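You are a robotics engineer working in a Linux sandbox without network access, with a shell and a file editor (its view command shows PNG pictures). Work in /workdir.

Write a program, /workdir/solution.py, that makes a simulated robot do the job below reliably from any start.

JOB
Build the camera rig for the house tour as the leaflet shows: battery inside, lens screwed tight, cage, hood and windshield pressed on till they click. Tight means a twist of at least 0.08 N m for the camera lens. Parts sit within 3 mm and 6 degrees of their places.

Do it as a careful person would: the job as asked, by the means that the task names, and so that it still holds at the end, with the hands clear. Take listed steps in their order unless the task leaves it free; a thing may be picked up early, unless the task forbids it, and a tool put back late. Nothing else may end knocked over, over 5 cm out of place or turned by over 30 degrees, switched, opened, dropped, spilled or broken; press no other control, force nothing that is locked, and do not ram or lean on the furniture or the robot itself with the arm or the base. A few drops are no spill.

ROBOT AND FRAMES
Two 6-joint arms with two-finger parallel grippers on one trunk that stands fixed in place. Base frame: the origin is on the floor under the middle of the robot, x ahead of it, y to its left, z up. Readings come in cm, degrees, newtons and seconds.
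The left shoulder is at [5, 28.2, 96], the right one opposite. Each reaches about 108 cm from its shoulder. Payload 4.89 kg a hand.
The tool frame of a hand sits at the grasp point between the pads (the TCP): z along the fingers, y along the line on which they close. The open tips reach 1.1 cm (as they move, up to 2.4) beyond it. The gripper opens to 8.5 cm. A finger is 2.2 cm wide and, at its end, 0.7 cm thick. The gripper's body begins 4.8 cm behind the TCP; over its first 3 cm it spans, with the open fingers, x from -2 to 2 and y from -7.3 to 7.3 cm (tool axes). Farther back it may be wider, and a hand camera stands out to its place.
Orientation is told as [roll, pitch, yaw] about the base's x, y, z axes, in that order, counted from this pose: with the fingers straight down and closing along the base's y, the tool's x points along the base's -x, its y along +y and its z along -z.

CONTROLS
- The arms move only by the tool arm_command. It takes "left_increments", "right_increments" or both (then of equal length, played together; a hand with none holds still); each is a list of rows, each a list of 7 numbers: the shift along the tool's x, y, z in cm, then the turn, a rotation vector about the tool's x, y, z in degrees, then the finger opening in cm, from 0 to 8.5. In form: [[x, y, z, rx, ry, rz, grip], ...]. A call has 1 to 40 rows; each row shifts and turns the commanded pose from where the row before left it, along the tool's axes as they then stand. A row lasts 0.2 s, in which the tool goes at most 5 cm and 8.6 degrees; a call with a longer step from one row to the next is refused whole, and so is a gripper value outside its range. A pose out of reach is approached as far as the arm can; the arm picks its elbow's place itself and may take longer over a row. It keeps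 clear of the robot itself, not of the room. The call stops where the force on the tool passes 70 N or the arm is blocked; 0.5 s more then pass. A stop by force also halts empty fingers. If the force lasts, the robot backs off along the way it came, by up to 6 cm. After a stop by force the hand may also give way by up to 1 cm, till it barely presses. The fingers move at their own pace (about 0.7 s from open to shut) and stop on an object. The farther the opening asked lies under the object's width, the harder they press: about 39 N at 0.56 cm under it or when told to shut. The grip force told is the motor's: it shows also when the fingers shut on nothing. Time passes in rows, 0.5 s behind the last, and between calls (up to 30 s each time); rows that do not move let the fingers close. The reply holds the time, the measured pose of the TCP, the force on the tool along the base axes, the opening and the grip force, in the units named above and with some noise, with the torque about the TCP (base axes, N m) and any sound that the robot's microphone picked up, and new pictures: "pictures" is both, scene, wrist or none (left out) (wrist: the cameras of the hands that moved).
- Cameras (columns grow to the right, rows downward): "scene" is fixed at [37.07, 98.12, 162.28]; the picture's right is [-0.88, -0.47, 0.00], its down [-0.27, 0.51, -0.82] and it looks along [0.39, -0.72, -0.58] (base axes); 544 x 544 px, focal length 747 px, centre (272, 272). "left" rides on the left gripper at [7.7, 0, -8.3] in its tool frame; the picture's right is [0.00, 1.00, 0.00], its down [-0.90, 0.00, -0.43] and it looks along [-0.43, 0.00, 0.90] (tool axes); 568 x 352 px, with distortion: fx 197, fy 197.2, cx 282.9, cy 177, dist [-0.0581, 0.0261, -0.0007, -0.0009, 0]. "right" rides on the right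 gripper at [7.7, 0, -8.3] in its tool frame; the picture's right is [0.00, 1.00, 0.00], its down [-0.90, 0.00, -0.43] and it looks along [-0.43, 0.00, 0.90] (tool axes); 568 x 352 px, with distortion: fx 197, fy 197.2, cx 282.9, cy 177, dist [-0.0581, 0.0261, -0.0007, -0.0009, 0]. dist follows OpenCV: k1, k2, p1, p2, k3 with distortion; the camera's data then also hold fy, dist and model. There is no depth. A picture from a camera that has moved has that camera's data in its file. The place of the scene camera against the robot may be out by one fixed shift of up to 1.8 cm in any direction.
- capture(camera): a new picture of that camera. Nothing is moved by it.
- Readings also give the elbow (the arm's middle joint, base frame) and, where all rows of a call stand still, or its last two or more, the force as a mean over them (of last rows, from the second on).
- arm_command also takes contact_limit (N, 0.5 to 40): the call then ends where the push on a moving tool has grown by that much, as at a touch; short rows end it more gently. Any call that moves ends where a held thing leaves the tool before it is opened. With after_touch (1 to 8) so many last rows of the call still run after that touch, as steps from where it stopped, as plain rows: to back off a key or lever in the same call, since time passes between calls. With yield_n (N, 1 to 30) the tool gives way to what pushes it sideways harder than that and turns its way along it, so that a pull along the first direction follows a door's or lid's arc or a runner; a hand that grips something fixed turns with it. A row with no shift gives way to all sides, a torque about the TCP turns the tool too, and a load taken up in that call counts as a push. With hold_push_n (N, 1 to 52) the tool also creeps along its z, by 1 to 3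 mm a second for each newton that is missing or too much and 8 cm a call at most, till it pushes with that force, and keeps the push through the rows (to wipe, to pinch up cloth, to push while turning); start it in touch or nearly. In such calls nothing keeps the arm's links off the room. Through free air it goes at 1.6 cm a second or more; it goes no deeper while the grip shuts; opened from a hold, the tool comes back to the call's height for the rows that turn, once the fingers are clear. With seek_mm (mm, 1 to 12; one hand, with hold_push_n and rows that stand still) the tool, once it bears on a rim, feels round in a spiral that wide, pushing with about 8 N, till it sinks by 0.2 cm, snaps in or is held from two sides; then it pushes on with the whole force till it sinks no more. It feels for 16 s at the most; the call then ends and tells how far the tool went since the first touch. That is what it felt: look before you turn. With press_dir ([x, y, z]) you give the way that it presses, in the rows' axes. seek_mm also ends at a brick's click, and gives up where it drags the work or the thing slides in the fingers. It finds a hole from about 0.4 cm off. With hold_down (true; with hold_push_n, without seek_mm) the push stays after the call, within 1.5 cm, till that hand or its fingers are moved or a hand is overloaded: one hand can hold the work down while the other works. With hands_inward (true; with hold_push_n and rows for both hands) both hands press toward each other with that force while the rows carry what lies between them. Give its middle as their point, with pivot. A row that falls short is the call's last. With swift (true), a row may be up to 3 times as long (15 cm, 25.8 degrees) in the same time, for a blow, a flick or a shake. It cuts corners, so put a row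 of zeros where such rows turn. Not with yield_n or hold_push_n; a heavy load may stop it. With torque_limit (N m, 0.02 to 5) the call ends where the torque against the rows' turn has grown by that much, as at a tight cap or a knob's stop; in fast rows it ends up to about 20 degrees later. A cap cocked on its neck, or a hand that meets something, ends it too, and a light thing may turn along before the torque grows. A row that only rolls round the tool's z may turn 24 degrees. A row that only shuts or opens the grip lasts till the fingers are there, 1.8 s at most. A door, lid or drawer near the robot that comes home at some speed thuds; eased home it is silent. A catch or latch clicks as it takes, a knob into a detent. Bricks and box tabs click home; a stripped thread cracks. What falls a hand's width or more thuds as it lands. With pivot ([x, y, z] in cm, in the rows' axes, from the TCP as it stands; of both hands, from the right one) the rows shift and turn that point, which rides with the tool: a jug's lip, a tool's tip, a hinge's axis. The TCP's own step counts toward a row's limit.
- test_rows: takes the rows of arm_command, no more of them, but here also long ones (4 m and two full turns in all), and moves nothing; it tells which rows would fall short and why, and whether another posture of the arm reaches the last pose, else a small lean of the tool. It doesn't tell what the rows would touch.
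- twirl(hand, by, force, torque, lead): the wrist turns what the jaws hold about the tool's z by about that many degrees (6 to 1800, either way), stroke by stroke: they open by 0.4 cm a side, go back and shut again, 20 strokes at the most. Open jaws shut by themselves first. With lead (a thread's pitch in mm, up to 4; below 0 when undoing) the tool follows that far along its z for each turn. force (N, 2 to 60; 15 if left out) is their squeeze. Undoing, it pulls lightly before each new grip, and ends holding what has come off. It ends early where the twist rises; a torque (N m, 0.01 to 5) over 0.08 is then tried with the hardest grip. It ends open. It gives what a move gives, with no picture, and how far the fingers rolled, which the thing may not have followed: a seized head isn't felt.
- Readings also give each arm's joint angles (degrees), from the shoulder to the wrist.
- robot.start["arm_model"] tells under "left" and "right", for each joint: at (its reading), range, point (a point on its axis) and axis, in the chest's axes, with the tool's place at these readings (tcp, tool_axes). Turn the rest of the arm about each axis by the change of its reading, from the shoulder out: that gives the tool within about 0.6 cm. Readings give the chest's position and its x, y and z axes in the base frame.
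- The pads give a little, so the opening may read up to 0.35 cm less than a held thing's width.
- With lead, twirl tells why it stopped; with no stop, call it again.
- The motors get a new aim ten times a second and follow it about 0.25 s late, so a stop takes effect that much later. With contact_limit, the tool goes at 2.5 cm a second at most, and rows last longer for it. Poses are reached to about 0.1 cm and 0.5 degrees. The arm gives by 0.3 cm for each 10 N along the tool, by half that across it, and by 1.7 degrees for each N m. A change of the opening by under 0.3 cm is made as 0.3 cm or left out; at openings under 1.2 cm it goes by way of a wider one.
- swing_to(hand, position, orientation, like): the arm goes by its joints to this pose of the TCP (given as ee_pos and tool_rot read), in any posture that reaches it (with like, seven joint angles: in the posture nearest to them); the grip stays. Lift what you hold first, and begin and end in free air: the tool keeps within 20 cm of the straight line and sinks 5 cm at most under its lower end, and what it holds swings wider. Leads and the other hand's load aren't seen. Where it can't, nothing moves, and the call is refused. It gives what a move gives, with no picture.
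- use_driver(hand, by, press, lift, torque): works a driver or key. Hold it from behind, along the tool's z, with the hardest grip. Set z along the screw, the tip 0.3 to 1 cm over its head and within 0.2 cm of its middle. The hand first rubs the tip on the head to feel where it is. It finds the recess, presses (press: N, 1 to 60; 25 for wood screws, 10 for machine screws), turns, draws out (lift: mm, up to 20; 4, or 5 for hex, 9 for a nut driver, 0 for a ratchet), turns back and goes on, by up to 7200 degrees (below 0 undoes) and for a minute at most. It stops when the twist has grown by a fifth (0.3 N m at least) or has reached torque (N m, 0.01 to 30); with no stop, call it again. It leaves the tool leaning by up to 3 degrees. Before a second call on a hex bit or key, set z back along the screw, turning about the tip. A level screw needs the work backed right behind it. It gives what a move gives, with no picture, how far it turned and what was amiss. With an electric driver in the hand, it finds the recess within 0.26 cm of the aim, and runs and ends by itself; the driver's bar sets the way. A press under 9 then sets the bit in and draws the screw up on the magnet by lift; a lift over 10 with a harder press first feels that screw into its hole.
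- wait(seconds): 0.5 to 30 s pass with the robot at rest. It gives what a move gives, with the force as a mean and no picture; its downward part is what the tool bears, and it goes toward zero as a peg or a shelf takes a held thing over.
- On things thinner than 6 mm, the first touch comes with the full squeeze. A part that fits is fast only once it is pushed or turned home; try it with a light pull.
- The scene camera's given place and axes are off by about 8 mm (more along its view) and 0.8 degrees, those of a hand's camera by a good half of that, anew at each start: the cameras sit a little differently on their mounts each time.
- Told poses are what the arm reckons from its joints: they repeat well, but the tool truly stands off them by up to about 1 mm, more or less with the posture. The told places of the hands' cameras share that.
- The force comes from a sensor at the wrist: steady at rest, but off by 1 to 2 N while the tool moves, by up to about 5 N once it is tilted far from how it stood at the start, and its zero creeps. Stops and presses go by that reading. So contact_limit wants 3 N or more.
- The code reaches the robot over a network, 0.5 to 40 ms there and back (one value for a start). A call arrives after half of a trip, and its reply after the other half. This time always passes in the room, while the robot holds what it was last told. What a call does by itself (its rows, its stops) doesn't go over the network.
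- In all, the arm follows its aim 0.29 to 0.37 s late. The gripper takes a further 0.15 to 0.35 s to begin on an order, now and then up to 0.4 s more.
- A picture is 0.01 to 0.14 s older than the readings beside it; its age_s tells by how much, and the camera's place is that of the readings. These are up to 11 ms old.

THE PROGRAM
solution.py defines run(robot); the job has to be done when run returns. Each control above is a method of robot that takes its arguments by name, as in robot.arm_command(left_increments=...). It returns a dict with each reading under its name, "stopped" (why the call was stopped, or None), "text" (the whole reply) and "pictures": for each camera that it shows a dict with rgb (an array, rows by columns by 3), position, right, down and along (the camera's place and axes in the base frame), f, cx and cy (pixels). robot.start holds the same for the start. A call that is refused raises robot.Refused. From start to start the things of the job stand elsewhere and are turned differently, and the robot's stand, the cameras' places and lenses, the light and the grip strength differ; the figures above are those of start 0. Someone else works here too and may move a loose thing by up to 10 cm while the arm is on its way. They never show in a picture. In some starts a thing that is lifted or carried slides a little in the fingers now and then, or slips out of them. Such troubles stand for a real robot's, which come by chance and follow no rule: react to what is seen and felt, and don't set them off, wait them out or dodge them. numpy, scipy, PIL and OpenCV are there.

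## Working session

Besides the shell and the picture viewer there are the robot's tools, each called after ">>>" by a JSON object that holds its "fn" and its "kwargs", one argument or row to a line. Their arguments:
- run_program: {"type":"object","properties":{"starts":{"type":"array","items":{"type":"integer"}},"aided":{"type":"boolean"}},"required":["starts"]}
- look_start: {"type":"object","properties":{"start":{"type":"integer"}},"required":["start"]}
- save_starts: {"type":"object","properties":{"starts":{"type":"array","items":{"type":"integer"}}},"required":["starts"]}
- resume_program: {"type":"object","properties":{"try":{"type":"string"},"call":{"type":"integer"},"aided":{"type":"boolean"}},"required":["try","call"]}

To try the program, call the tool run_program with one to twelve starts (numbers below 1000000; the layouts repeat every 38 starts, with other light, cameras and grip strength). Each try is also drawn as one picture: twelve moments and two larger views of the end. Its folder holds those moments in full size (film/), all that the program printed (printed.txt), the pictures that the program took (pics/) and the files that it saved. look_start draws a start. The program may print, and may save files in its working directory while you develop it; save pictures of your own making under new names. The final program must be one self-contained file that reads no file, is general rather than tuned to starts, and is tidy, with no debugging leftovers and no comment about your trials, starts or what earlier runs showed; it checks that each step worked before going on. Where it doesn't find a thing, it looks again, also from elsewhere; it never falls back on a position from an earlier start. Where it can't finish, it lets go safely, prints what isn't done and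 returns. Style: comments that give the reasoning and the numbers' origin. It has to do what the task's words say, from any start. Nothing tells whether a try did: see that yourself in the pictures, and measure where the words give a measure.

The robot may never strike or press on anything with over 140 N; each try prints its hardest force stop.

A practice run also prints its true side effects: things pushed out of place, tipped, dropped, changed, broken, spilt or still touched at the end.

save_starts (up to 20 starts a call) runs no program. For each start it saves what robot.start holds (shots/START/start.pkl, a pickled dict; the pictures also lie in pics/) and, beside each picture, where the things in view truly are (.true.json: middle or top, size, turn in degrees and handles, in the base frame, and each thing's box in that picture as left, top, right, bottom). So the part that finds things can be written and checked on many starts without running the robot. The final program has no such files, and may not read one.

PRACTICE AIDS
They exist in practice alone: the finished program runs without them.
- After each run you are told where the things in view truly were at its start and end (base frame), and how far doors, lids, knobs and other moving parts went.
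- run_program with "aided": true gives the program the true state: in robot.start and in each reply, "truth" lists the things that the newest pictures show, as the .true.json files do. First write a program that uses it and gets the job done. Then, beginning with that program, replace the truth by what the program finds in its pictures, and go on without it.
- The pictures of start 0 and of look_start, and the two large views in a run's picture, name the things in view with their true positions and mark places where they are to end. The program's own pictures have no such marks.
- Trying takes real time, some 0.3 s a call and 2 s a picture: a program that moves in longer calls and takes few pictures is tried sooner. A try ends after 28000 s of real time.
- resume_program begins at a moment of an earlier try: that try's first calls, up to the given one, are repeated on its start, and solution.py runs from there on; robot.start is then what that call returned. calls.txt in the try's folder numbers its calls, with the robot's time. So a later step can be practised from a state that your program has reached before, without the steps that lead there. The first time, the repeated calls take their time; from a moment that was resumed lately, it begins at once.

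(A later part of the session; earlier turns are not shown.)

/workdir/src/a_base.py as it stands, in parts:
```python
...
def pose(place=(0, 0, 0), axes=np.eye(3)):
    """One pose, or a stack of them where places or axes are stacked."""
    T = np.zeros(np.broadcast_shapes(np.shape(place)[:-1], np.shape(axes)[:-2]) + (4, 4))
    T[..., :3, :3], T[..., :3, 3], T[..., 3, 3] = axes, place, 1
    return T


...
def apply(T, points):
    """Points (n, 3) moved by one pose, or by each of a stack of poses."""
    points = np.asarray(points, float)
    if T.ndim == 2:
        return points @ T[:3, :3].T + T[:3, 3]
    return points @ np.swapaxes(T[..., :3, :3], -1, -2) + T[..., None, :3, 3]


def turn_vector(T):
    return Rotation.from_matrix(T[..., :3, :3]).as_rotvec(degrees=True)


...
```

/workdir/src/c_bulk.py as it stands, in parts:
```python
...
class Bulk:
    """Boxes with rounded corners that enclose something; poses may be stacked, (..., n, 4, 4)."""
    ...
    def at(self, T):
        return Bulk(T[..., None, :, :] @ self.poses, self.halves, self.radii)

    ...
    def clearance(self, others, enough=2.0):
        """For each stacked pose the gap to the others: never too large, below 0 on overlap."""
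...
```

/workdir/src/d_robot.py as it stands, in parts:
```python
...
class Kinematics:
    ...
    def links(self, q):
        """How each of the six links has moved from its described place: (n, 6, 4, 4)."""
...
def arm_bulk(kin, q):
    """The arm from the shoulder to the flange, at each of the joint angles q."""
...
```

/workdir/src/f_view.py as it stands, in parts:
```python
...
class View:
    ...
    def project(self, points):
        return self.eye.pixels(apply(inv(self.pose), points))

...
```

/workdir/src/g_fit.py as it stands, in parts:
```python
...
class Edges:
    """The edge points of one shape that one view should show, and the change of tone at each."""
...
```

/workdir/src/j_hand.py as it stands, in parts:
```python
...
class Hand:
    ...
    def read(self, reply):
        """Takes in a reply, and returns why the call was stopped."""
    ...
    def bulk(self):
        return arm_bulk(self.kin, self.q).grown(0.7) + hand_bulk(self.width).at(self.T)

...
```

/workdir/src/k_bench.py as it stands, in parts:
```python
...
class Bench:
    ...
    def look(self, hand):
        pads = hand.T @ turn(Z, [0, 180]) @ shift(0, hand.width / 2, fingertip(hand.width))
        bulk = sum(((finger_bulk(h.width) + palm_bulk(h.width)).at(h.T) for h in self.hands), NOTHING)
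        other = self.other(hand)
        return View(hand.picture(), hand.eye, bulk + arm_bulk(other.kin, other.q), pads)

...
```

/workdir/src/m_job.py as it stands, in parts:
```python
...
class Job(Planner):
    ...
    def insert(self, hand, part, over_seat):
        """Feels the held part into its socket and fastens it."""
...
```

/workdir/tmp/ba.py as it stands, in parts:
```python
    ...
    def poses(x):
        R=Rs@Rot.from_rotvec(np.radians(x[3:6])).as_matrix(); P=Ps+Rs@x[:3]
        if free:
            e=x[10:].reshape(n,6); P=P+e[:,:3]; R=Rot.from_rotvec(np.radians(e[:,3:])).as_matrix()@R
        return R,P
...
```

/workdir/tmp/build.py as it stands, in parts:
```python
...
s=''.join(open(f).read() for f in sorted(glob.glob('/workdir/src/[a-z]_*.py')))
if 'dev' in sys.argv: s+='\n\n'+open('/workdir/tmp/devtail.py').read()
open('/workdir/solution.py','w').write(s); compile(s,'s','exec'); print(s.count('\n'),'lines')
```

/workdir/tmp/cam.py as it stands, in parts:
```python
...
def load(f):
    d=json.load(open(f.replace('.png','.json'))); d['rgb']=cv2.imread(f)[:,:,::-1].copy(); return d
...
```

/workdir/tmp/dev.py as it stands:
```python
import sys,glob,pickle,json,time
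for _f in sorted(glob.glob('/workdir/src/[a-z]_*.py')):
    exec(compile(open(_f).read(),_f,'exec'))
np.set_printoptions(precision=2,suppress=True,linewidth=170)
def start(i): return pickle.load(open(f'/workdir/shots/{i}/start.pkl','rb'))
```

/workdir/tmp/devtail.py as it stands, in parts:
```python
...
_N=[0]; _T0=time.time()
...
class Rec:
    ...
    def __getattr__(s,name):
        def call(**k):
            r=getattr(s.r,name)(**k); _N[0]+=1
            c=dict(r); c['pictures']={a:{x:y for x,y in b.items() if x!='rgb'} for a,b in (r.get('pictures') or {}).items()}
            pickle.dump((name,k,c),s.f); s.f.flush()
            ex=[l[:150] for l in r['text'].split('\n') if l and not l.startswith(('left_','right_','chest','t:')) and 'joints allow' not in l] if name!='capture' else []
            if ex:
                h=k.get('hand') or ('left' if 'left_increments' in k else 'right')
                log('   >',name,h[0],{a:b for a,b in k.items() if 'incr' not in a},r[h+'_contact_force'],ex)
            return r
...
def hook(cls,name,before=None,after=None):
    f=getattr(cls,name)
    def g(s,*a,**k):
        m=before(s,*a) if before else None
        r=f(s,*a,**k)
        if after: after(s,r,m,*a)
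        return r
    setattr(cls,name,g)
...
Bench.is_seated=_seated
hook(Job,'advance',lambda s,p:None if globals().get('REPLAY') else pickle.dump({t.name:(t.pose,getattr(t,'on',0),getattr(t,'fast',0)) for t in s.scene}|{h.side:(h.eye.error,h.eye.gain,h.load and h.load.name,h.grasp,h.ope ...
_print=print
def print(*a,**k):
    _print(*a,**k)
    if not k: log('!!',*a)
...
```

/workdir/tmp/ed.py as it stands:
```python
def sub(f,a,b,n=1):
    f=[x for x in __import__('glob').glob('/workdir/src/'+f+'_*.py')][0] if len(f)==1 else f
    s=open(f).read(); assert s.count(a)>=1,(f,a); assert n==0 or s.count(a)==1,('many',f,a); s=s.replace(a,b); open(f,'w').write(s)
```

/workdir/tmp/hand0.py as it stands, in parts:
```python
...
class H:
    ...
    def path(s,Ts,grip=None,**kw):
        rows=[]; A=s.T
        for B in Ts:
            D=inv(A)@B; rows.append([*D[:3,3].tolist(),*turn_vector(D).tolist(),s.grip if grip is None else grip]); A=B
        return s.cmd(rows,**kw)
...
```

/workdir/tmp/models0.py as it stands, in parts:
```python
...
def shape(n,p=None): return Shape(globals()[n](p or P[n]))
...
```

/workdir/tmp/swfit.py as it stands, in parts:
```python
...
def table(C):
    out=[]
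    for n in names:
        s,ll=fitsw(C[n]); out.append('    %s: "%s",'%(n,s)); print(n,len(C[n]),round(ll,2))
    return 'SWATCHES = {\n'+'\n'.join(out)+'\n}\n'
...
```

```bash
cd /workdir && cut -c1-260 runs/029_start20/log.txt
```

```text
52 find leaflet 0.89 [110.19   4.01  87.3 ] [-0. -0.  1.]
52 find left board 0.82 [82.75 31.82 75.  ] [-0. -0.  1.]
52 find right board 0.82 [ 78.33 -25.05  75.2 ] [-0. -0.  1.]
52 find tripod 0.84 [73.65 -1.7  79.2 ] [ 0. -0.  1.]
52 find cage 0.81 [92.12 40.48 77.27] [ 0.   -0.01  1.  ]
52 find camera 0.85 [88.15 22.46 76.61] [-0.  0.  1.]
52 find light 0.85 [ 90.26 -21.16  77.92] [-0.  0.  1.]
52 find windshield 0.83 [ 95.16 -18.36  76.63] [ 0. -0.  1.]
52 find battery 0.93 [66.51 22.92 77.11] [ 0. -0.  1.]
52 find filter 0.72 [ 70.11 -31.35  77.41] [-0.   -0.06  1.  ]
52 find microphone 0.79 [ 74.51 -18.29  78.83] [-0.  0.  1.]
52 find lens 0.73 [ 77.08 -13.63  76.22] [ 0.01 -0.    1.  ]
52 find hood 0.75 [ 65.58 -17.63  75.42] [ 0.27 -0.07  0.96]
52 eyes [-0.18 -0.22  0.02 -0.35 -0.06 -0.07] [-0.    0.24  0.43  0.84  0.3   0.26] 78s
52 plan tripod left w3.0 lean 0 final 81s
58  confirm [ 0.13 -0.   -0.   -0.01  0.03  0.02] 0.82
62  closed tripod 2.99
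63 plan tripod left held final 108s
66  load [ 0.08 -0.   -0.01 -0.    0.01  0.  ] 0.88
69    > arm_command l {'contact_limit': 3.5} [0.3, -0.5, -2.3] ["stopped in row 9 (left hand): the force on the tool changed by as much as was asked; the commanded pose now lies on the row's line, as far along as th"]
72 plan battery left w1.8 lean 0 final 122s
76  confirm [ 0.08 -0.07  0.02  0.17 -0.   -1.13] 0.94
80  closed battery 1.79
81 plan battery left held final 132s
87  load [ 0.02  0.1   0.06  0.54 -0.13 -0.29] 0.93 host [ 0.   -0.02 -0.06 -0.02  0.03  0.03] 0.88 rel [ 0.06  0.21  7.9   0.57 -0.09 -0.53]
90  load [ 0.04 -0.04  0.01 -0.47 -0.38  0.13] 0.82 host [ 0.    0.    0.   -0.    0.02  0.01] 0.87 rel [ 0.08 -0.03  5.27 -0.29 -0.79  0.17]
93    > arm_command l {'contact_limit': 7} [0.0, 0.0, 1.4] ["stopped in row 4 (left hand): the force on the tool changed by as much as was asked; the commanded pose now lies on the row's line, as far along as th"]
93   at [-0.04  0.03  0.16  0.01 -0.08  0.17]
97  SEATED battery [-0.06  0.1   0.01  0.78 -0.1   0.18] 0.9
97 plan cage left w4.0 lean 0 final 168s
103  confirm [-0.06  0.04  0.05  0.25  0.02 -0.02] 0.87
107  closed cage 3.95
108 plan cage left held final 184s
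115  load [ 0.11 -0.05  0.02 -0.24  0.52 -0.5 ] 0.75 host [-0.07  0.05 -0.1   0.04  0.08  0.24] 0.88 rel [ 0.35 -0.08  4.34 -0.22  0.36 -0.44]
119  load [ 0.    0.05 -0.3   0.47  0.03  0.15] 0.90 host [-0.02 -0.    0.07 -0.04 -0.05 -0.04] 0.83 rel [-0.02  0.13  1.27  0.6   0.25  0.22]
121    > arm_command l {'contact_limit': 7} [-0.4, -0.2, 1.3] ["stopped in row 14 (left hand): the force on the tool changed by as much as was asked; the commanded pose now lies on the row's line, as far along as t"]
121   at [ 0.04  0.03  0.22  0.2  -0.05  0.22]
122    > arm_command l {'contact_limit': 30} [-0.7, -0.6, -0.6] ['heard: snap', "stopped in row 34 (left hand): the force on the tool changed by as much as was asked; the commanded pose now lies on the row's line, as far along as t"]
126  SEATED cage [-0.01 -0.    0.04  0.23 -0.02  0.19] 0.9
126 plan camera left w5.6 lean 30 final 212s
132  confirm [-0.02 -0.14  0.04  0.1   0.02 -0.11] 0.84
136  closed camera 5.59
137 plan camera left held final 224s
143  load [ 0.11 -0.01  0.08  2.16 -0.24 -0.03] 0.69 host [ 0.   -0.1   0.07  0.04  0.05  0.02] 0.80 rel [ 0.08  4.11 -0.01  2.22 -0.06 -0.28]
146  load [-0.01  0.01 -0.02 -0.12 -0.09  0.1 ] 0.66 host [ 0.   -0.07  0.06  0.02  0.07  0.07] 0.80 rel [ 0.01  1.56  0.01 -0.1  -0.12  0.35]
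149    > arm_command l {'contact_limit': 7} [0.0, 1.7, 2.3] ["stopped in row 17 (left hand): the force on the tool changed by as much as was asked; the commanded pose now lies on the row's line, as far along as t"]
149   at [ 0.01  0.09 -0.02  0.3  -0.16  0.18]
153  SEATED camera [ 0.11 -0.09 -0.12  0.45 -0.87  1.48] 0.77
153 plan lens right w3.3 lean 1 final 250s
159  confirm [ 0.07  0.03  0.02 -0.47  0.59 -0.03] 0.87
163  closed lens 3.25
164 plan lens right held final 263s
171  load [-0.16  0.04 -0.18 -0.6   1.24  0.7 ] 0.85 host [-0.01  0.06 -0.02  0.08  0.25 -0.01] 0.84 rel [-0.14  0.06  3.47 -0.75  1.02 -0.  ]
175  closed camera 5.59
178  load [  0.1   -0.58  -1.43 -12.33   4.23  -0.41] 0.51 host [ 0.    0.05 -0.01  0.06  0.13  0.04] 0.87 rel [  0.11  -0.53  -0.46 -12.44   4.01  -0.  ]
180    > arm_command r {'contact_limit': 7} [1.6, -2.9, -1.1] ['the right forearm leant on something, up to 81 N', 'hardest press of base, trunk or arm so far: 80 N', 'stops so far: 1', 'stopped in row 12 (right hand): the arm was blocked (forearm on something
180   at [ 0.05  0.04 -0.07  0.01 -0.11 -0.  ]
181    > arm_command r {'hold_push_n': 5} [0.6, -3.7, -2.1] ['the right forearm leant on something, up to 74 N', 'hardest press of base, trunk or arm so far: 80 N', 'stops so far: 2', 'stopped in row 4 (right hand): the arm was blocked (forearm on something ou
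182    > arm_command r {'contact_limit': 4} [1.7, -1.8, -1.4] ['the right forearm leant on something, up to 19 N', 'hardest press of base, trunk or arm so far: 80 N', 'stops so far: 2']
183    > arm_command r {} [1.7, -1.5, -2.1] ['hardest press of base, trunk or arm so far: 80 N', 'stops so far: 2']
184    > arm_command r {'contact_limit': 15} [2.0, -1.7, -2.2] ['hardest press of base, trunk or arm so far: 80 N', 'stops so far: 2']
184   at [-0.09 -0.13  0.98  0.05  0.    0.  ]
185    > arm_command r {'contact_limit': 15} [1.6, -2.1, -1.2] ['hardest press of base, trunk or arm so far: 80 N', 'stops so far: 2']
186    > arm_command l {} [0.3, 0.2, 0.0] ['hardest press of base, trunk or arm so far: 80 N', 'stops so far: 2']
187    > arm_command l {} [-0.4, -0.2, -0.8] ['hardest press of base, trunk or arm so far: 80 N', 'stops so far: 2']
187 plan lens right held ('rest', array([66.5, 25. , 74. ]), array([0., 0., 1.])) 314s
188    > arm_command l {} [0.5, -0.6, -0.6] ['hardest press of base, trunk or arm so far: 80 N', 'stops so far: 2']
189    > arm_command l {} [0.1, -0.1, 0.2] ['hardest press of base, trunk or arm so far: 80 N', 'stops so far: 2']
190    > arm_command r {} [-0.3, -0.8, 0.9] ['hardest press of base, trunk or arm so far: 80 N', 'stops so far: 2']
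191    > arm_command r {} [-0.3, -0.9, 0.9] ['hardest press of base, trunk or arm so far: 80 N', 'stops so far: 2']
192  load [ 0.34  0.88  0.97  0.19 -6.72 -0.16] 0.51
193    > arm_command r {} [-0.9, -0.4, 1.0] ['hardest press of base, trunk or arm so far: 80 N', 'stops so far: 2']
194    > arm_command r {} [-0.9, -0.5, 1.1] ['hardest press of base, trunk or arm so far: 80 N', 'stops so far: 2']
195    > arm_command r {} [-0.3, -0.1, 0.8] ['hardest press of base, trunk or arm so far: 80 N', 'stops so far: 2']
196    > arm_command r {'contact_limit': 3.5} [-0.1, 0.1, 1.8] ['hardest press of base, trunk or arm so far: 80 N', 'stops so far: 2', "stopped in row 9 (right hand): the force on the tool changed by as much as was asked; the commanded pose now lies on the row
197    > arm_command r {} [-0.4, -0.2, 1.5] ['hardest press of base, trunk or arm so far: 80 N', 'stops so far: 2']
198    > arm_command r {'contact_limit': 8} [-0.4, -0.4, 1.2] ['hardest press of base, trunk or arm so far: 80 N', 'stops so far: 2']
199 plan lens left w3.3 lean 0 final 338s
200    > arm_command r {} [0.1, 0.0, -0.1] ['hardest press of base, trunk or arm so far: 80 N', 'stops so far: 2']
201    > arm_command r {} [0.1, 0.0, 0.2] ['hardest press of base, trunk or arm so far: 80 N', 'stops so far: 2']
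202    > arm_command r {} [0.0, -0.4, 0.3] ['hardest press of base, trunk or arm so far: 80 N', 'stops so far: 2']
203    > arm_command l {} [0.2, -0.4, 0.0] ['hardest press of base, trunk or arm so far: 80 N', 'stops so far: 2']
204    > arm_command l {} [0.4, 0.8, 0.3] ['hardest press of base, trunk or arm so far: 80 N', 'stops so far: 2']
205    > arm_command l {} [0.1, 0.0, -0.1] ['hardest press of base, trunk or arm so far: 80 N', 'stops so far: 2']
206 !! Looking again, since the lens is no longer where it was.
207    > arm_command l {} [0.2, 0.1, -0.5] ['hardest press of base, trunk or arm so far: 80 N', 'stops so far: 2']
208    > arm_command l {} [1.0, -0.1, -0.1] ['hardest press of base, trunk or arm so far: 80 N', 'stops so far: 2']
209    > arm_command l {} [0.9, -0.1, 0.3] ['hardest press of base, trunk or arm so far: 80 N', 'stops so far: 2']
211    > arm_command l {} [-0.3, 0.9, 0.7] ['hardest press of base, trunk or arm so far: 80 N', 'stops so far: 2']
212    > arm_command l {} [-0.4, 1.5, 0.6] ['hardest press of base, trunk or arm so far: 80 N', 'stops so far: 2']
214    > arm_command l {} [3.6, -1.2, 0.1] ['hardest press of base, trunk or arm so far: 80 N', 'stops so far: 2']
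215    > arm_command l {} [3.5, -1.2, 0.5] ['hardest press of base, trunk or arm so far: 80 N', 'stops so far: 2']
217    > arm_command l {} [-1.5, 1.0, 0.3] ['hardest press of base, trunk or arm so far: 80 N', 'stops so far: 2']
218    > arm_command l {} [-1.3, 1.1, -0.5] ['hardest press of base, trunk or arm so far: 80 N', 'stops so far: 2']
220    > arm_command l {} [-0.2, 0.0, 0.1] ['hardest press of base, trunk or arm so far: 80 N', 'stops so far: 2']
221    > arm_command l {} [0.0, -0.3, 0.2] ['hardest press of base, trunk or arm so far: 80 N', 'stops so far: 2']
223    > arm_command l {} [1.7, -1.2, -0.3] ['hardest press of base, trunk or arm so far: 80 N', 'stops so far: 2']
224    > arm_command l {} [2.1, -1.4, -0.5] ['hardest press of base, trunk or arm so far: 80 N', 'stops so far: 2']
225    > arm_command l {} [1.8, -0.9, -0.7] ['hardest press of base, trunk or arm so far: 80 N', 'stops so far: 2']
227    > arm_command l {} [3.7, -1.4, -0.5] ['hardest press of base, trunk or arm so far: 80 N', 'stops so far: 2']
228    > arm_command l {} [4.1, -1.3, -0.5] ['hardest press of base, trunk or arm so far: 80 N', 'stops so far: 2']
230    > arm_command l {} [1.0, -0.1, -0.4] ['hardest press of base, trunk or arm so far: 80 N', 'stops so far: 2']
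231    > arm_command l {} [0.7, -0.2, -0.6] ['hardest press of base, trunk or arm so far: 80 N', 'stops so far: 2']
232    > arm_command r {} [-0.5, -0.1, -0.4] ['hardest press of base, trunk or arm so far: 80 N', 'stops so far: 2']
233    > arm_command r {} [0.3, -0.3, 1.5] ['hardest press of base, trunk or arm so far: 80 N', 'stops so far: 2']
234    > arm_command r {} [0.0, -0.7, 1.5] ['hardest press of base, trunk or arm so far: 80 N', 'stops so far: 2']
236    > arm_command r {} [1.9, -0.5, 0.3] ['hardest press of base, trunk or arm so far: 80 N', 'stops so far: 2']
237    > arm_command r {} [2.3, -0.4, -0.2] ['hardest press of base, trunk or arm so far: 80 N', 'stops so far: 2']
239    > arm_command r {} [-2.0, -1.3, 2.1] ['hardest press of base, trunk or arm so far: 80 N', 'stops so far: 2']
240    > arm_command r {} [-1.9, -1.2, 1.8] ['hardest press of base, trunk or arm so far: 80 N', 'stops so far: 2']
242    > arm_command r {} [1.4, 0.0, -1.2] ['hardest press of base, trunk or arm so far: 80 N', 'stops so far: 2']
243    > arm_command r {} [1.3, 0.1, -1.2] ['hardest press of base, trunk or arm so far: 80 N', 'stops so far: 2']
245    > arm_command r {} [0.5, -0.3, 1.4] ['hardest press of base, trunk or arm so far: 80 N', 'stops so far: 2']
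246    > arm_command r {} [0.3, -0.8, 1.6] ['hardest press of base, trunk or arm so far: 80 N', 'stops so far: 2']
248    > arm_command r {} [-1.6, -0.4, 0.3] ['hardest press of base, trunk or arm so far: 80 N', 'stops so far: 2']
249    > arm_command r {} [-1.8, -0.5, 0.5] ['hardest press of base, trunk or arm so far: 80 N', 'stops so far: 2']
251    > arm_command r {} [-2.3, -0.9, 1.4] ['hardest press of base, trunk or arm so far: 80 N', 'stops so far: 2']
252    > arm_command r {} [-2.3, -1.5, 1.3] ['hardest press of base, trunk or arm so far: 80 N', 'stops so far: 2']
253  SEATED battery 0.0
253  SEATED cage [ 0.01 -0.    0.01  0.    0.06  0.18] 0.84
253  SEATED camera [ 0.04  0.09 -0.02  0.61  0.06  0.17] 0.85
253 find lens 0.68 [66.02 23.76 75.47] [-0.02  0.01  1.  ]
253 plan lens left w3.3 lean 1 final 399s
254    > arm_command r {} [0.0, 0.2, -0.6] ['hardest press of base, trunk or arm so far: 80 N', 'stops so far: 2']
255    > arm_command r {} [0.2, -0.1, 0.0] ['hardest press of base, trunk or arm so far: 80 N', 'stops so far: 2']
256    > arm_command l {} [0.5, 0.0, -0.4] ['hardest press of base, trunk or arm so far: 80 N', 'stops so far: 2']
257    > arm_command l {} [0.1, -0.1, 0.1] ['hardest press of base, trunk or arm so far: 80 N', 'stops so far: 2']
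258    > arm_command l {} [0.3, -0.3, -0.5] ['hardest press of base, trunk or arm so far: 80 N', 'stops so far: 2']
259  confirm [ 0.02 -0.07  0.03 -0.15  0.15 -0.75] 0.88
260    > arm_command l {} [0.5, 0.1, -0.1] ['hardest press of base, trunk or arm so far: 80 N', 'stops so far: 2']
261    > arm_command l {'contact_limit': 6} [0.2, -0.4, 0.0] ['hardest press of base, trunk or arm so far: 80 N', 'stops so far: 2']
262    > arm_command l {'contact_limit': 6} [0.7, -0.1, 0.4] ['hardest press of base, trunk or arm so far: 80 N', 'stops so far: 2']
263    > arm_command l {} [0.9, -0.2, 0.8] ['hardest press of base, trunk or arm so far: 80 N', 'stops so far: 2']
263  closed lens 3.28
264    > arm_command l {'contact_limit': 15} [0.4, -0.2, -1.3] ['hardest press of base, trunk or arm so far: 80 N', 'stops so far: 2']
264 plan lens left held final 415s
265    > arm_command l {} [0.8, 2.4, 0.3] ['hardest press of base, trunk or arm so far: 80 N', 'stops so far: 2']
266    > arm_command l {} [1.1, 2.3, 0.2] ['hardest press of base, trunk or arm so far: 80 N', 'stops so far: 2']
267    > arm_command r {} [0.0, -0.9, 0.0] ['hardest press of base, trunk or arm so far: 80 N', 'stops so far: 2']
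268    > arm_command r {} [-0.3, -0.7, 0.1] ['hardest press of base, trunk or arm so far: 80 N', 'stops so far: 2']
269    > arm_command r {} [-0.1, -0.2, 0.2] ['hardest press of base, trunk or arm so far: 80 N', 'stops so far: 2']
271  load [-0.15  0.12 -0.03  0.42 -0.3   0.08] 0.84 host [-0.    0.05 -0.02  0.08  0.05  0.03] 0.86 rel [-0.1   0.24  3.59  0.58 -0.22 -0.  ]
272    > arm_command r {} [0.4, -0.3, 0.4] ['hardest press of base, trunk or arm so far: 80 N', 'stops so far: 2']
273    > arm_command r {'contact_limit': 6} [0.3, -0.7, 0.6] ['hardest press of base, trunk or arm so far: 80 N', 'stops so far: 2']
274    > arm_command r {'contact_limit': 6} [0.4, -0.2, 0.2] ['hardest press of base, trunk or arm so far: 80 N', 'stops so far: 2']
275    > arm_command r {} [0.4, -0.4, 0.7] ['hardest press of base, trunk or arm so far: 80 N', 'stops so far: 2']
275  closed camera 5.59
276    > arm_command l {} [0.0, 2.4, 0.7] ['hardest press of base, trunk or arm so far: 80 N', 'stops so far: 2']
278  load [-0.03  0.   -0.03  0.17  0.02 -0.09] 0.84 host [-0.02  0.05 -0.01  0.03  0.21  0.  ] 0.85 rel [ 0.04 -0.05  0.9  -0.01 -0.05 -0.  ]
279    > arm_command l {} [0.1, 2.1, 0.5] ['hardest press of base, trunk or arm so far: 80 N', 'stops so far: 2']
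280    > arm_command l {'contact_limit': 7} [0.4, 2.6, 0.8] ['hardest press of base, trunk or arm so far: 80 N', 'stops so far: 2', "stopped in row 10 (left hand): the force on the tool changed by as much as was asked; the commanded pose now lies on the row's 
280   at [-0.07  0.01  0.11 -0.18  0.04  0.  ]
281    > arm_command l {'hold_push_n': 5} [-4.3, 1.4, 3.0] ['hardest press of base, trunk or arm so far: 80 N', 'stops so far: 2']
282    > arm_command l {'contact_limit': 4} [0.1, 2.8, 1.1] ['hardest press of base, trunk or arm so far: 80 N', 'stops so far: 2', "stopped in row 6 (left hand): the force on the tool changed by as much as was asked; the commanded pose now lies on the row's l
283    > arm_command l {'hold_push_n': 4} [-3.9, 1.4, 3.8] ['hardest press of base, trunk or arm so far: 80 N', 'stops so far: 2']
284    > twirl l {'hand': 'left', 'by': 360, 'force': 20, 'torque': 0.15, 'lead': 1} [0.4, 2.5, 0.8] ['hardest press of base, trunk or arm so far: 80 N', 'stops so far: 2', 'fingers rolled: 360.0', 'strokes: 4']
285    > twirl l {'hand': 'left', 'by': 360, 'force': 20, 'torque': 0.15, 'lead': 1} [0.6, 2.3, 0.8] ['hardest press of base, trunk or arm so far: 80 N', 'stops so far: 2', 'fingers rolled: 360.0', 'strokes: 4']
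286    > twirl l {'hand': 'left', 'by': 360, 'force': 20, 'torque': 0.15, 'lead': 1} [0.7, 2.6, 0.6] ['hardest press of base, trunk or arm so far: 80 N', 'stops so far: 2', 'fingers rolled: 254.0', 'strokes: 4', 'stopped: the twist at the wrist rose to the tor
287    > arm_command r {} [0.4, 0.0, 0.2] ['hardest press of base, trunk or arm so far: 80 N', 'stops so far: 2']
288    > arm_command r {} [-0.3, -0.1, -0.4] ['hardest press of base, trunk or arm so far: 80 N', 'stops so far: 2']
288 !! Traceback (most recent call last):
  File "solution.py", line 2146, in run
    try: _run(Rec(robot))
         ~~~~^^^^^^^^^^^^
  File "solution.py", line 2077, in run
    job.advance(job.undone()[0])
    ~~~~~~~~~~~^^^^^^^^^^^^^^^^^
  File "solution.py", line 2114, in g
    r=f(s,*a,**k)
  File "solution.py", line 2055, in advance
    self.mount(hand, part, end)
    ~~~~~~~~~~^^^^^^^^^^^^^^^^^
  File "solution.py", line 1943, in mount
    self.let_go(hand)
    ~~~~~~~~~~~^^^^^^
  File "solution.py", line 1890, in let_go
    hand.jaws(min(max(hand.width, part.squeeze + 1.1 * (part.squeeze > 0)) + 1.4, 8.5))
                                  ^^^^^^^^^^^^
AttributeError: 'NoneType' object has no attribute 'squeeze'

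288 !! calls 288 535s
```

```bash
cd /workdir && cut -c1-220 runs/029_start10/log.txt | tail -n +15
```

```text
51 plan tripod right w3.0 lean 0 final 78s
55  confirm [ 0.08  0.09 -0.01  0.01 -0.02 -0.09] 0.84
59  closed tripod 3.01
60 plan tripod right held final 103s
63  load [ 0.04 -0.   -0.01 -0.   -0.06 -0.  ] 0.89
65    > arm_command r {'contact_limit': 3.5} [0.5, 1.1, -2.2] ["stopped in row 10 (right hand): the force on the tool changed by as much as was asked; the commanded pose now lies on the row's line, as far along as "]
68 plan battery left w2.4 lean 15 final 116s
74  confirm [-0.01 -0.18  0.03 -0.01 -0.03  0.88] 0.95
79  closed battery 2.39
80 plan battery left held final 131s
87  load [-0.02  0.16  0.05  0.11 -1.67 -0.45] 0.96 host [ 0.01  0.03 -0.03 -0.07 -0.01  0.09] 0.91 rel [-0.05  0.34  7.96  0.08 -1.46 -0.68]
91  load [ 0.04  0.03  0.03  0.32 -0.21  0.06] 0.94 host [-0.01 -0.    0.02 -0.04 -0.01 -0.  ] 0.91 rel [ 0.08  0.03  5.19  0.34 -0.15 -0.27]
94    > arm_command l {'contact_limit': 7} [0.4, 1.9, 0.9] ["stopped in row 4 (left hand): the force on the tool changed by as much as was asked; the commanded pose now lies on the row's line, as far along as th"]
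94   at [-0.12  0.09  0.08  0.03  0.43 -0.14]
98  SEATED battery [-0.08  0.01  0.03  0.06  0.25  0.14] 0.95
98 plan cage left w4.0 lean 0 final 168s
104  confirm [-0.13  0.05  0.03  0.17  0.04 -0.05] 0.88
108  closed cage 3.97
109 plan cage left held final 184s
115  load [-0.02 -0.04  0.01  0.19  0.22 -0.22] 0.89 host [-0.02  0.03 -0.04 -0.01 -0.05  0.05] 0.88 rel [ 0.09  0.01  4.25 -0.12  0.37 -0.29]
118  load [ 0.08  0.02  0.01  0.13 -0.17 -0.  ] 0.90 host [-0.01  0.01  0.   -0.01  0.    0.02] 0.86 rel [0.02 0.01 1.54 0.01 0.2  0.28]
120    > arm_command l {'contact_limit': 7} [-0.8, 0.6, 1.2] ["stopped in row 16 (left hand): the force on the tool changed by as much as was asked; the commanded pose now lies on the row's line, as far along as t"]
120   at [ 0.01  0.02  0.18  0.41  0.1  -0.12]
121    > arm_command l {'contact_limit': 30} [-1.6, 1.1, 1.0] ['heard: snap', "stopped in row 31 (left hand): the force on the tool changed by as much as was asked; the commanded pose now lies on the row's line, as far a
125  SEATED cage [ 0.   -0.02  0.05  0.25  0.04 -0.15] 0.89
125 plan camera left w5.6 lean 60 final 210s
132  confirm [ 0.04  0.15 -0.03 -0.08 -0.13 -0.15] 0.92
136  closed camera 5.61
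137 plan camera left held final 223s
143  load [ -0.39  -0.32  -1.84 -12.56   5.56   5.15] 0.27 host [-0.02 -0.01  0.03 -0.05  0.02 -0.09] 0.92 rel [ -0.46   3.78  -1.82 -12.59   5.55   4.96]
143   at [ -0.46   3.78  -1.82 -12.59   5.55   4.96]
144 !! Looking again, since the camera and the cage are not seen as they should be.
169  SEATED battery 0.0
169  SEATED cage [-0.   -0.    0.01 -0.05  0.1  -0.24] 0.87
169 plan camera left held final 269s
177  load [-0.01 -0.6   1.44 -7.47  2.85 -7.24] 0.32 host [ 0.01  0.    0.04  0.    0.06 -0.02] 0.89 rel [-0.08  3.5   1.32 -7.32  3.13 -7.22]
177   at [-0.08  3.5   1.32 -7.32  3.13 -7.22]
178 !! Looking again, since the camera and the cage are not seen as they should be.
203  SEATED battery 0.0
203  SEATED cage [-0.02 -0.    0.01  0.02  0.12 -0.17] 0.89
203 plan camera left held final 327s
213  load [ -0.51  -0.01   0.46  10.06 -14.95   3.11] 0.34 host [ 0.03  0.    0.08  0.03  0.04 -0.07] 0.85 rel [ -0.58   4.09   0.48  10.08 -14.9    3.18]
213   at [ -0.58   4.09   0.48  10.08 -14.9    3.18]
214 !! Looking again, since the camera and the cage are not seen as they should be.
237  SEATED battery 0.0
237  SEATED cage [-0.03  0.01  0.01 -0.06  0.01 -0.23] 0.89
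237 plan camera left held final 380s
246  load [ 0.23 -0.   -0.18 -2.78  5.13 -3.38] 0.43 host [ 0.   -0.    0.04 -0.03 -0.03 -0.18] 0.86 rel [ 0.21  4.14 -0.1  -2.73  5.05 -3.65]
250  load [ 0.05 -0.05  0.03  1.38 -0.58  1.  ] 0.40 host [ 0.   -0.01  0.03 -0.04  0.01 -0.17] 0.85 rel [ 0.06  1.51 -0.    1.25 -0.51  0.93]
253    > arm_command l {'contact_limit': 7} [0.5, 1.3, 1.0] ["stopped in row 6 (left hand): the force on the tool changed by as much as was asked; the commanded pose now lies on the row's line, as far along as th"]
253   at [ 0.06  1.49 -0.08  0.01 -0.3   0.34]
257  load [-0.05  0.03  0.22  5.01 -1.47 -4.72] 0.44 host [ 0.   -0.    0.03 -0.04 -0.02 -0.13] 0.86 rel [-0.07  1.65  0.29  5.21 -1.38 -4.66]
259    > arm_command l {'contact_limit': 7} [0.5, 1.7, 1.3] ["stopped in row 7 (left hand): the force on the tool changed by as much as was asked; the commanded pose now lies on the row's line, as far along as th"]
259   at [ 0.04  1.21  0.04  0.12  0.08 -0.24]
265  load [ 0.2   0.09 -0.3  -0.12  1.95  0.94] 0.44 host [-0.   -0.01  0.03 -0.02 -0.01 -0.16] 0.88 rel [ 0.25  1.69 -0.23 -0.29  2.06  0.81]
268    > arm_command l {'contact_limit': 7} [0.7, 1.0, 1.5] ["stopped in row 8 (left hand): the force on the tool changed by as much as was asked; the commanded pose now lies on the row's line, as far along as th"]
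268   at [ 0.17  1.26  0.01  0.3  -0.09 -0.15]
272  load [0.13 0.1  0.05 4.87 0.12 3.05] 0.52 host [-0.   -0.    0.03 -0.03 -0.01 -0.17] 0.88 rel [ 0.15  1.73  0.08  5.09 -0.01  2.99]
274    > arm_command l {'contact_limit': 7} [0.3, 1.0, 0.9] ["stopped in row 8 (left hand): the force on the tool changed by as much as was asked; the commanded pose now lies on the row's line, as far along as th"]
274   at [-0.18  1.2  -0.06  0.35  0.13 -0.17]
278  load [ 0.17 -0.12 -0.14 -1.49  1.04  0.61] 0.63 host [-0.   -0.01  0.03 -0.05  0.   -0.15] 0.87 rel [ 0.22  1.47 -0.17 -1.21  1.15  0.46]
280    > arm_command l {'contact_limit': 7} [1.2, 1.5, 1.3] ["stopped in row 9 (left hand): the force on the tool changed by as much as was asked; the commanded pose now lies on the row's line, as far along as th"]
280   at [ 0.03  1.07 -0.06  0.07  0.01  0.15]
284  load [ 0.01 -0.01 -0.   -0.11  0.29 -0.03] 0.65 host [ 0.   -0.02  0.03 -0.04 -0.01 -0.15] 0.88 rel [-0.01  1.5   0.02 -0.13  0.21  0.1 ]
286    > arm_command l {'contact_limit': 7} [1.3, 1.4, 1.3] ["stopped in row 17 (left hand): the force on the tool changed by as much as was asked; the commanded pose now lies on the row's line, as far along as t"]
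286   at [ 0.04  0.    0.08  0.26 -0.48 -0.08]
290  SEATED camera [ 0.03 -0.01 -0.05 -0.5  -0.78  0.37] 0.75
290 plan lens right w3.3 lean 1 final 448s
296  confirm [ 0.03 -0.11  0.03 -0.84  0.23  1.36] 0.88
300  closed lens 3.29
301 plan lens right held final 464s
308  load [-0.21  0.14 -0.1   7.77  7.12  0.26] 0.66 host [-0.02  0.06 -0.01  0.07  0.28 -0.02] 0.81 rel [-0.14  0.22  3.4   7.87  7.47  0.  ]
312  closed camera 5.61
312   at [-0.14  0.22  3.4   7.87  7.47  0.  ]
315 plan lens right held ('rest', array([66.5, 19. , 74. ]), array([0., 0., 1.])) 497s
320  load [ 0.9  -0.11 -0.51 -0.03 -0.05  0.35] 0.53
325 plan lens left w3.3 lean 0 final 523s
331 !! Looking again, since the lens is not as it was.
334 !! Not done: lens, hood, light, filter, microphone, windshield
334 !! calls 334 530s
```

```bash
cd /workdir && python - <<'E'
import sys; sys.path.insert(0,'tmp')
from ed import sub
f='tmp/devtail.py'
sub(f,"and 'joints allow' not in l]","and 'joints allow' not in l and 'so far:' not in l]")
sub(f,"ex=[l[:150] for","ex=[l.split('): the force on the tool changed by as')[0][:150] for")
s=open(f).read()
i=s.index("hook(Job,'advance'"); j=s.index('\n',i)
s=s[:i]+'''_ST=open('states.pkl','wb')
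def state(s): return {t.name:(t.pose,getattr(t,'on',0),getattr(t,'fast',0)) for t in s.scene}|{h.side:(h.eye.error,h.eye.gain,h.load and h.load.name,h.grasp,h.opening,h.T,h.q,h.width) for h in s.hands}
def dump(s,tag): pickle.dump((_N[0],tag,state(s)),_ST); _ST.flush()
hook(Job,'advance',lambda s,p:dump(s,'advance'))
hook(Bench,'look',after=lambda s,r,m,h:dump(s,h.side))'''+s[j:]
open(f,'w').write(s)
E
cat > tmp/rp.py <<'E'
exec(open('/workdir/tmp/dev.py').read())
from PIL import Image
def loadall(f):
    out=[]; f=open(f,'rb')
    while True:
        try: out.append(pickle.load(f))
        except EOFError: return out
def v6(D): return np.r_[D[:3,3],turn_vector(D)]
class Run:
    def __init__(s,pat):
        s.dir=sorted(glob.glob('/workdir/runs/'+pat))[-1]
        s.rec=loadall(s.dir+'/rec.pkl'); s.start=s.rec[0]; s.Refused=KeyError
        try: s.states=loadall(s.dir+'/states.pkl')
        except FileNotFoundError: s.states=[]
        s.job=Job(s)
    def restore(s,n,tag=None):
        st=[x for x in s.states if x[0]<=n and (tag is None or x[1]==tag)][-1][2]; s.set(st); return s.job
    def set(s,st):
        J=s.job; named={t.name:t for t in [J.table,J.leaflet,*J.boards,*J.parts]}
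        for k,t in named.items():
            t.pose,t.on,t.fast=st.get(k,(None,0,0))
        for h in J.hands:
            v=st[h.side]; h.eye.error,h.eye.gain,l,h.grasp,h.opening=v[:5]; h.load=named[l] if l else None
            if len(v)>5: h.T,h.q,h.width=v[5:]
    def readings(s,n):
        k=n
        while k>0 and 'left_ee_pos' not in s.rec[k][2]: k-=1
        for h in s.job.hands:
            l=h.load; h.load=None; h.read(s.rec[k][2]); h.load=l
    def capture(s,camera):
        p=dict(s.rec[s.n][2]['pictures'][camera]); p['rgb']=np.array(Image.open(s.dir+'/pics/%03d_%s.png'%(s.n,camera)).convert('RGB'))
        return {'pictures':{camera:p}}
    def view(s,n):
        s.n=n; side=s.rec[n][1]['camera']; s.readings(n)
        return s.job.look(s.job.hands[side=='right'])
def overlay(view,things,scene,zoom=2,centre=None,size=None,col=((0,255,0),(255,0,255),(0,255,255),(255,255,0))):
    im=cv2.resize(view.rgb,None,fx=zoom,fy=zoom,interpolation=cv2.INTER_CUBIC)
    for i,t in enumerate(things):
        e=Edges(view,t.shape,t.pose,view.robot_bulk,[x for x in scene if x is not t])
        for p in (view.project(apply(t.pose,e.points))+.5)*zoom-.5: cv2.circle(im,(int(round(p[0])),int(round(p[1]))),0 if zoom<3 else 1,col[i%4],-1)
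    if centre is not None:
        c=(view.project(centre)*zoom).astype(int); im=np.pad(im,((size,size),(size,size),(0,0))); c=np.clip(c,0,np.array(im.shape[1::-1])-2*size)+size
        im=im[c[1]-size//2:c[1]+size//2,c[0]-size//2:c[0]+size//2]
    return im
def save(ims,n=None,f='/workdir/tmp/a.png'):
    n=n or len(ims); ims=list(ims)+[0*ims[0]]*(-len(ims)%n)
    Image.fromarray(np.vstack([np.hstack(ims[i:i+n]) for i in range(0,len(ims),n)])).save(f)
E
python - <<'E'
exec(open('/workdir/tmp/rp.py').read())
R=Run('029_start20')
print(R.rec[180][2]['text'])
import os; print(sorted(os.listdir(R.dir)), sorted(os.listdir(R.dir+'/film')))
E
```

```text
t: 357.7
left_ee_pos: [77.97, 5.15, 90.62]
left_tool_rot: [0.0, 0.4, 0.6]
left_contact_force: [-4.5, 1.6, 8.0]
left_ft_torque: [-0.19, 0.35, 0.05]
left_width: 5.59
left_gripper_force: 39.2
left_joint angles: [17.5, 48.6, 0.0, 55.1, 103.3, 89.8, 18.1]
left_elbow: [36.22, 31.68, 124.1]
right_ee_pos: [71.83, 4.49, 89.38]
right_tool_rot: [-91.8, 0.0, 104.2]
right_contact_force: [1.6, -2.9, -1.1]
right_ft_torque: [0.01, -0.2, 0.33]
right_width: 3.25
right_gripper_force: 39.5
right_joint angles: [30.5, 66.3, 0.0, 85.4, 243.5, 106.3, -90.5]
right_elbow: [39.2, -21.58, 113.11]
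right joints allow a turn about the tool's z of: [260.0, -80.0]
the right forearm leant on something, up to 81 N
chest position: [-0.04, -0.02, 96.0]
chest axes: [[1.0, 0.0001, 0.0006], [-0.0001, 1.0, 0.0002], [-0.0006, -0.0002, 1.0]]
hardest press of base, trunk or arm so far: 80 N
stops so far: 1
stopped in row 12 (right hand): the arm was blocked (forearm on something outside); the commanded pose is now the measured one
['calls.txt', 'film', 'film.png', 'log.txt', 'pics', 'printed.txt', 'rec.pkl', 'solution.py', 'state0052.pkl', 'state0063.pkl', 'state0072.pkl', 'state0081.pkl', 'state0097.pkl', 'state0108.pkl', 'state0126.pkl', 'state0137.pkl', 'state0153.pkl', 'state0164.pkl', 'state0187.pkl', 'state0199.pkl', 'state0253.pkl', 'state0264.pkl'] ['00_0s.png', '01_26s.png', '02_46s.png', '03_105s.png', '04_133s.png', '05_177s.png', '06_222s.png', '07_287s.png', '08_363s.png', '09_458s.png', '10_537s.png', '11_646s.png']
```

View /workdir/runs/029_start20/film.png

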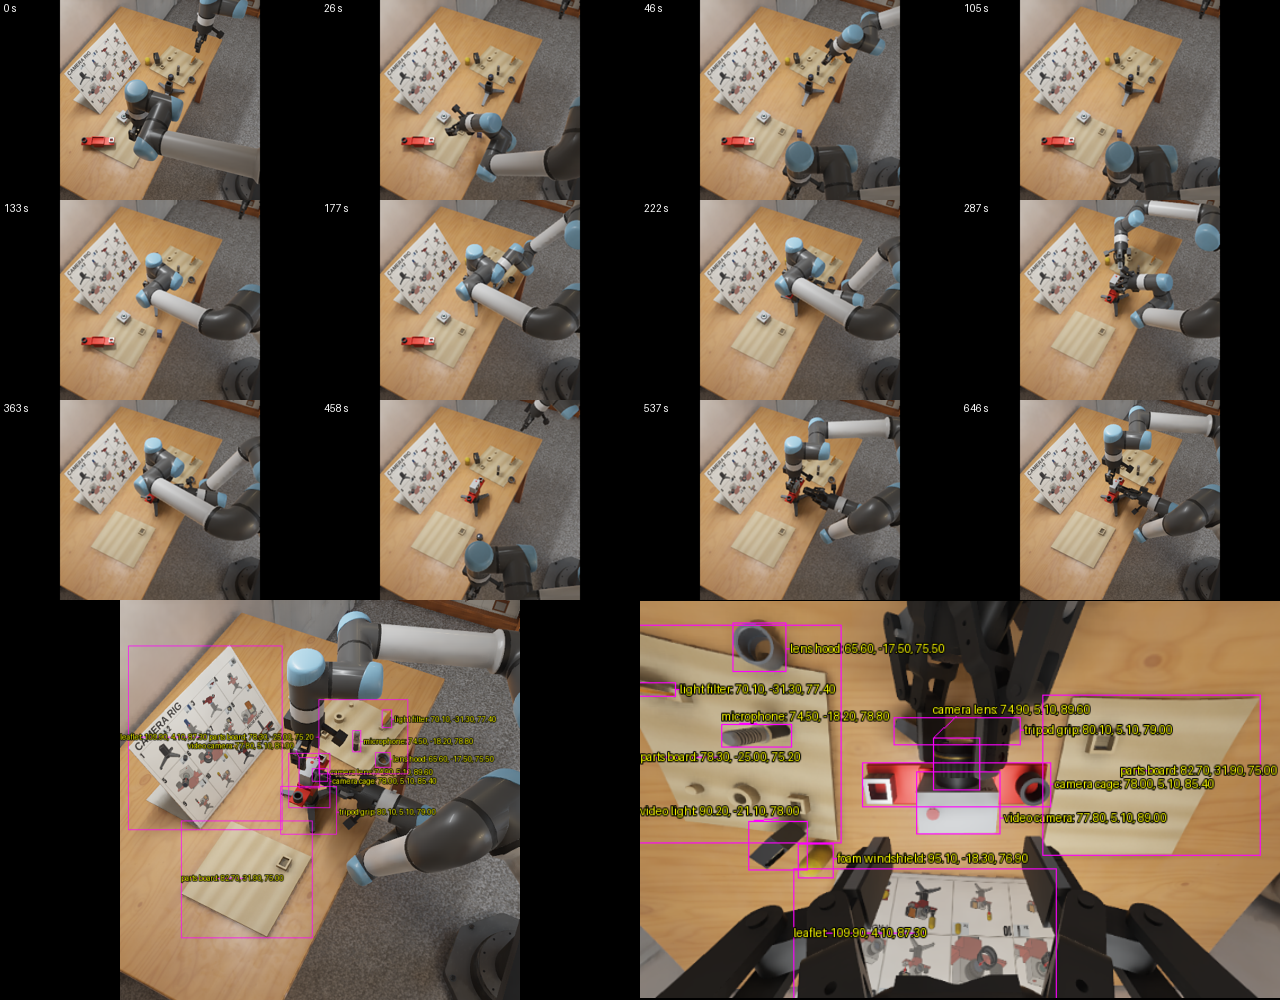

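```bash
cd /workdir && python - <<'E'
exec(open('/workdir/tmp/rp.py').read())
R=Run('029_start20'); J=R.job
R.set(pickle.load(open(R.dir+'/state0164.pkl','rb')))
print(J.table.pose[:3,3]-[40,0,0])
for n in (176,179,180,181,182,280,284):
    R.readings(n); h=J.hands[n<200]
    L=h.kin.links(h.q)[0]
    pts=[apply(L[max(i-1,0)],h.kin.points[i]) for i in range(6)]
    print(n,h.q,'elbow',pts[2],'pitch',pts[3],'roll',pts[4], 'wr',apply(L[4],h.kin.wrist))
    b=arm_bulk(h.kin,h.q)
    print('   ',[round(float(Bulk(b.poses[:,i:i+1],b.halves[i:i+1],b.radii[i:i+1]).clearance(J.table.bulk.at(J.table.pose),20)[0]),1) for i in range(6)])
h=J.hands[1]; print(h.kin.points, h.kin.axes)
E
python -c "
from PIL import Image
a=Image.open('/workdir/runs/029_start20/film/11_646s.png');b=Image.open('/workdir/runs/029_start20/film/07_287s.png');print(a.size)
im=Image.new('RGB',(2*760,760));im.paste(a.resize((760,760),Image.LANCZOS),(0,0));im.paste(b.resize((760,760),Image.LANCZOS),(760,0));im.save('/workdir/tmp/a.png')"
```

```text
[60.21  2.59 74.  ]
176 [ 35.6  68.4  77.4 237.2 124.5 -90.3] elbow [ 37.73 -18.43 111.65] pitch [55.64 -5.6  79.23] roll [48.25  4.72 79.23] wr [48.06  4.59 89.23]
    [20.0, 20.0, 2.4, 2.0, 8.1, 11.7]
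179 [ 31.1  65.5  87.2 244.3 107.  -89.8] elbow [ 38.76 -21.43 113.63] pitch [ 54.15 -12.14  78.79] roll [47.6  -1.27 78.8 ] wr [47.36 -1.4  88.79]
    [20.0, 20.0, 3.2, 2.7, 8.7, 11.6]
180 [ 30.5  66.3  85.4 243.5 106.3 -90.5] elbow [ 39.18 -21.65 113.08] pitch [ 55.19 -12.21  78.57] roll [48.75 -1.27 78.57] wr [48.48 -1.43 88.57]
    [20.0, 20.0, 2.2, 1.8, 7.5, 11.1]
181 [ 30.6  66.3  85.3 243.2 106.2 -68.5] elbow [ 39.14 -21.59 113.08] pitch [ 55.19 -12.09  78.6 ] roll [48.73 -1.17 78.61] wr [48.49 -1.3  88.6 ]
    [20.0, 20.0, 2.3, 1.9, 7.5, 11.1]
182 [ 30.9  65.9  86.5 244.1 106.4 -68.5] elbow [ 38.93 -21.48 113.36] pitch [ 54.52 -12.15  78.62] roll [48.   -1.25 78.62] wr [47.74 -1.4  88.62]
    [20.0, 20.0, 2.8, 2.3, 8.2, 11.3]
280 [ 27.   64.1  90.3 245.4 117.4  90.5] elbow [ 39.75  24.02 114.57] pitch [54.85 16.33 79.22] roll [49.09  5.02 79.22] wr [48.93  5.1  89.22]
    [20.0, 20.0, 2.9, 2.6, 7.3, 11.4]
284 [ 26.8  64.2  90.3 245.8 116.4   0.8] elbow [ 39.84  24.12 114.51] pitch [54.92 16.52 79.12] roll [49.19  5.18 79.12] wr [48.99  5.28 89.12]
    [20.0, 20.0, 2.8, 2.5, 7.2, 11.4]
[[  6.01 -42.    96.  ]
 [  3.85 -28.37  96.  ]
 [ 18.21 -39.36 136.63]
 [ 55.93 -33.39 127.78]
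 [ 53.95 -20.85 127.78]
 [ 63.84 -19.29 117.79]] [[ 0.    0.    1.  ]
 [-0.16  0.99  0.  ]
 [-0.16  0.99  0.  ]
 [ 0.16 -0.99  0.  ]
 [-0.99 -0.16 -0.  ]
 [ 0.   -0.   -1.  ]]
(640, 400)
```

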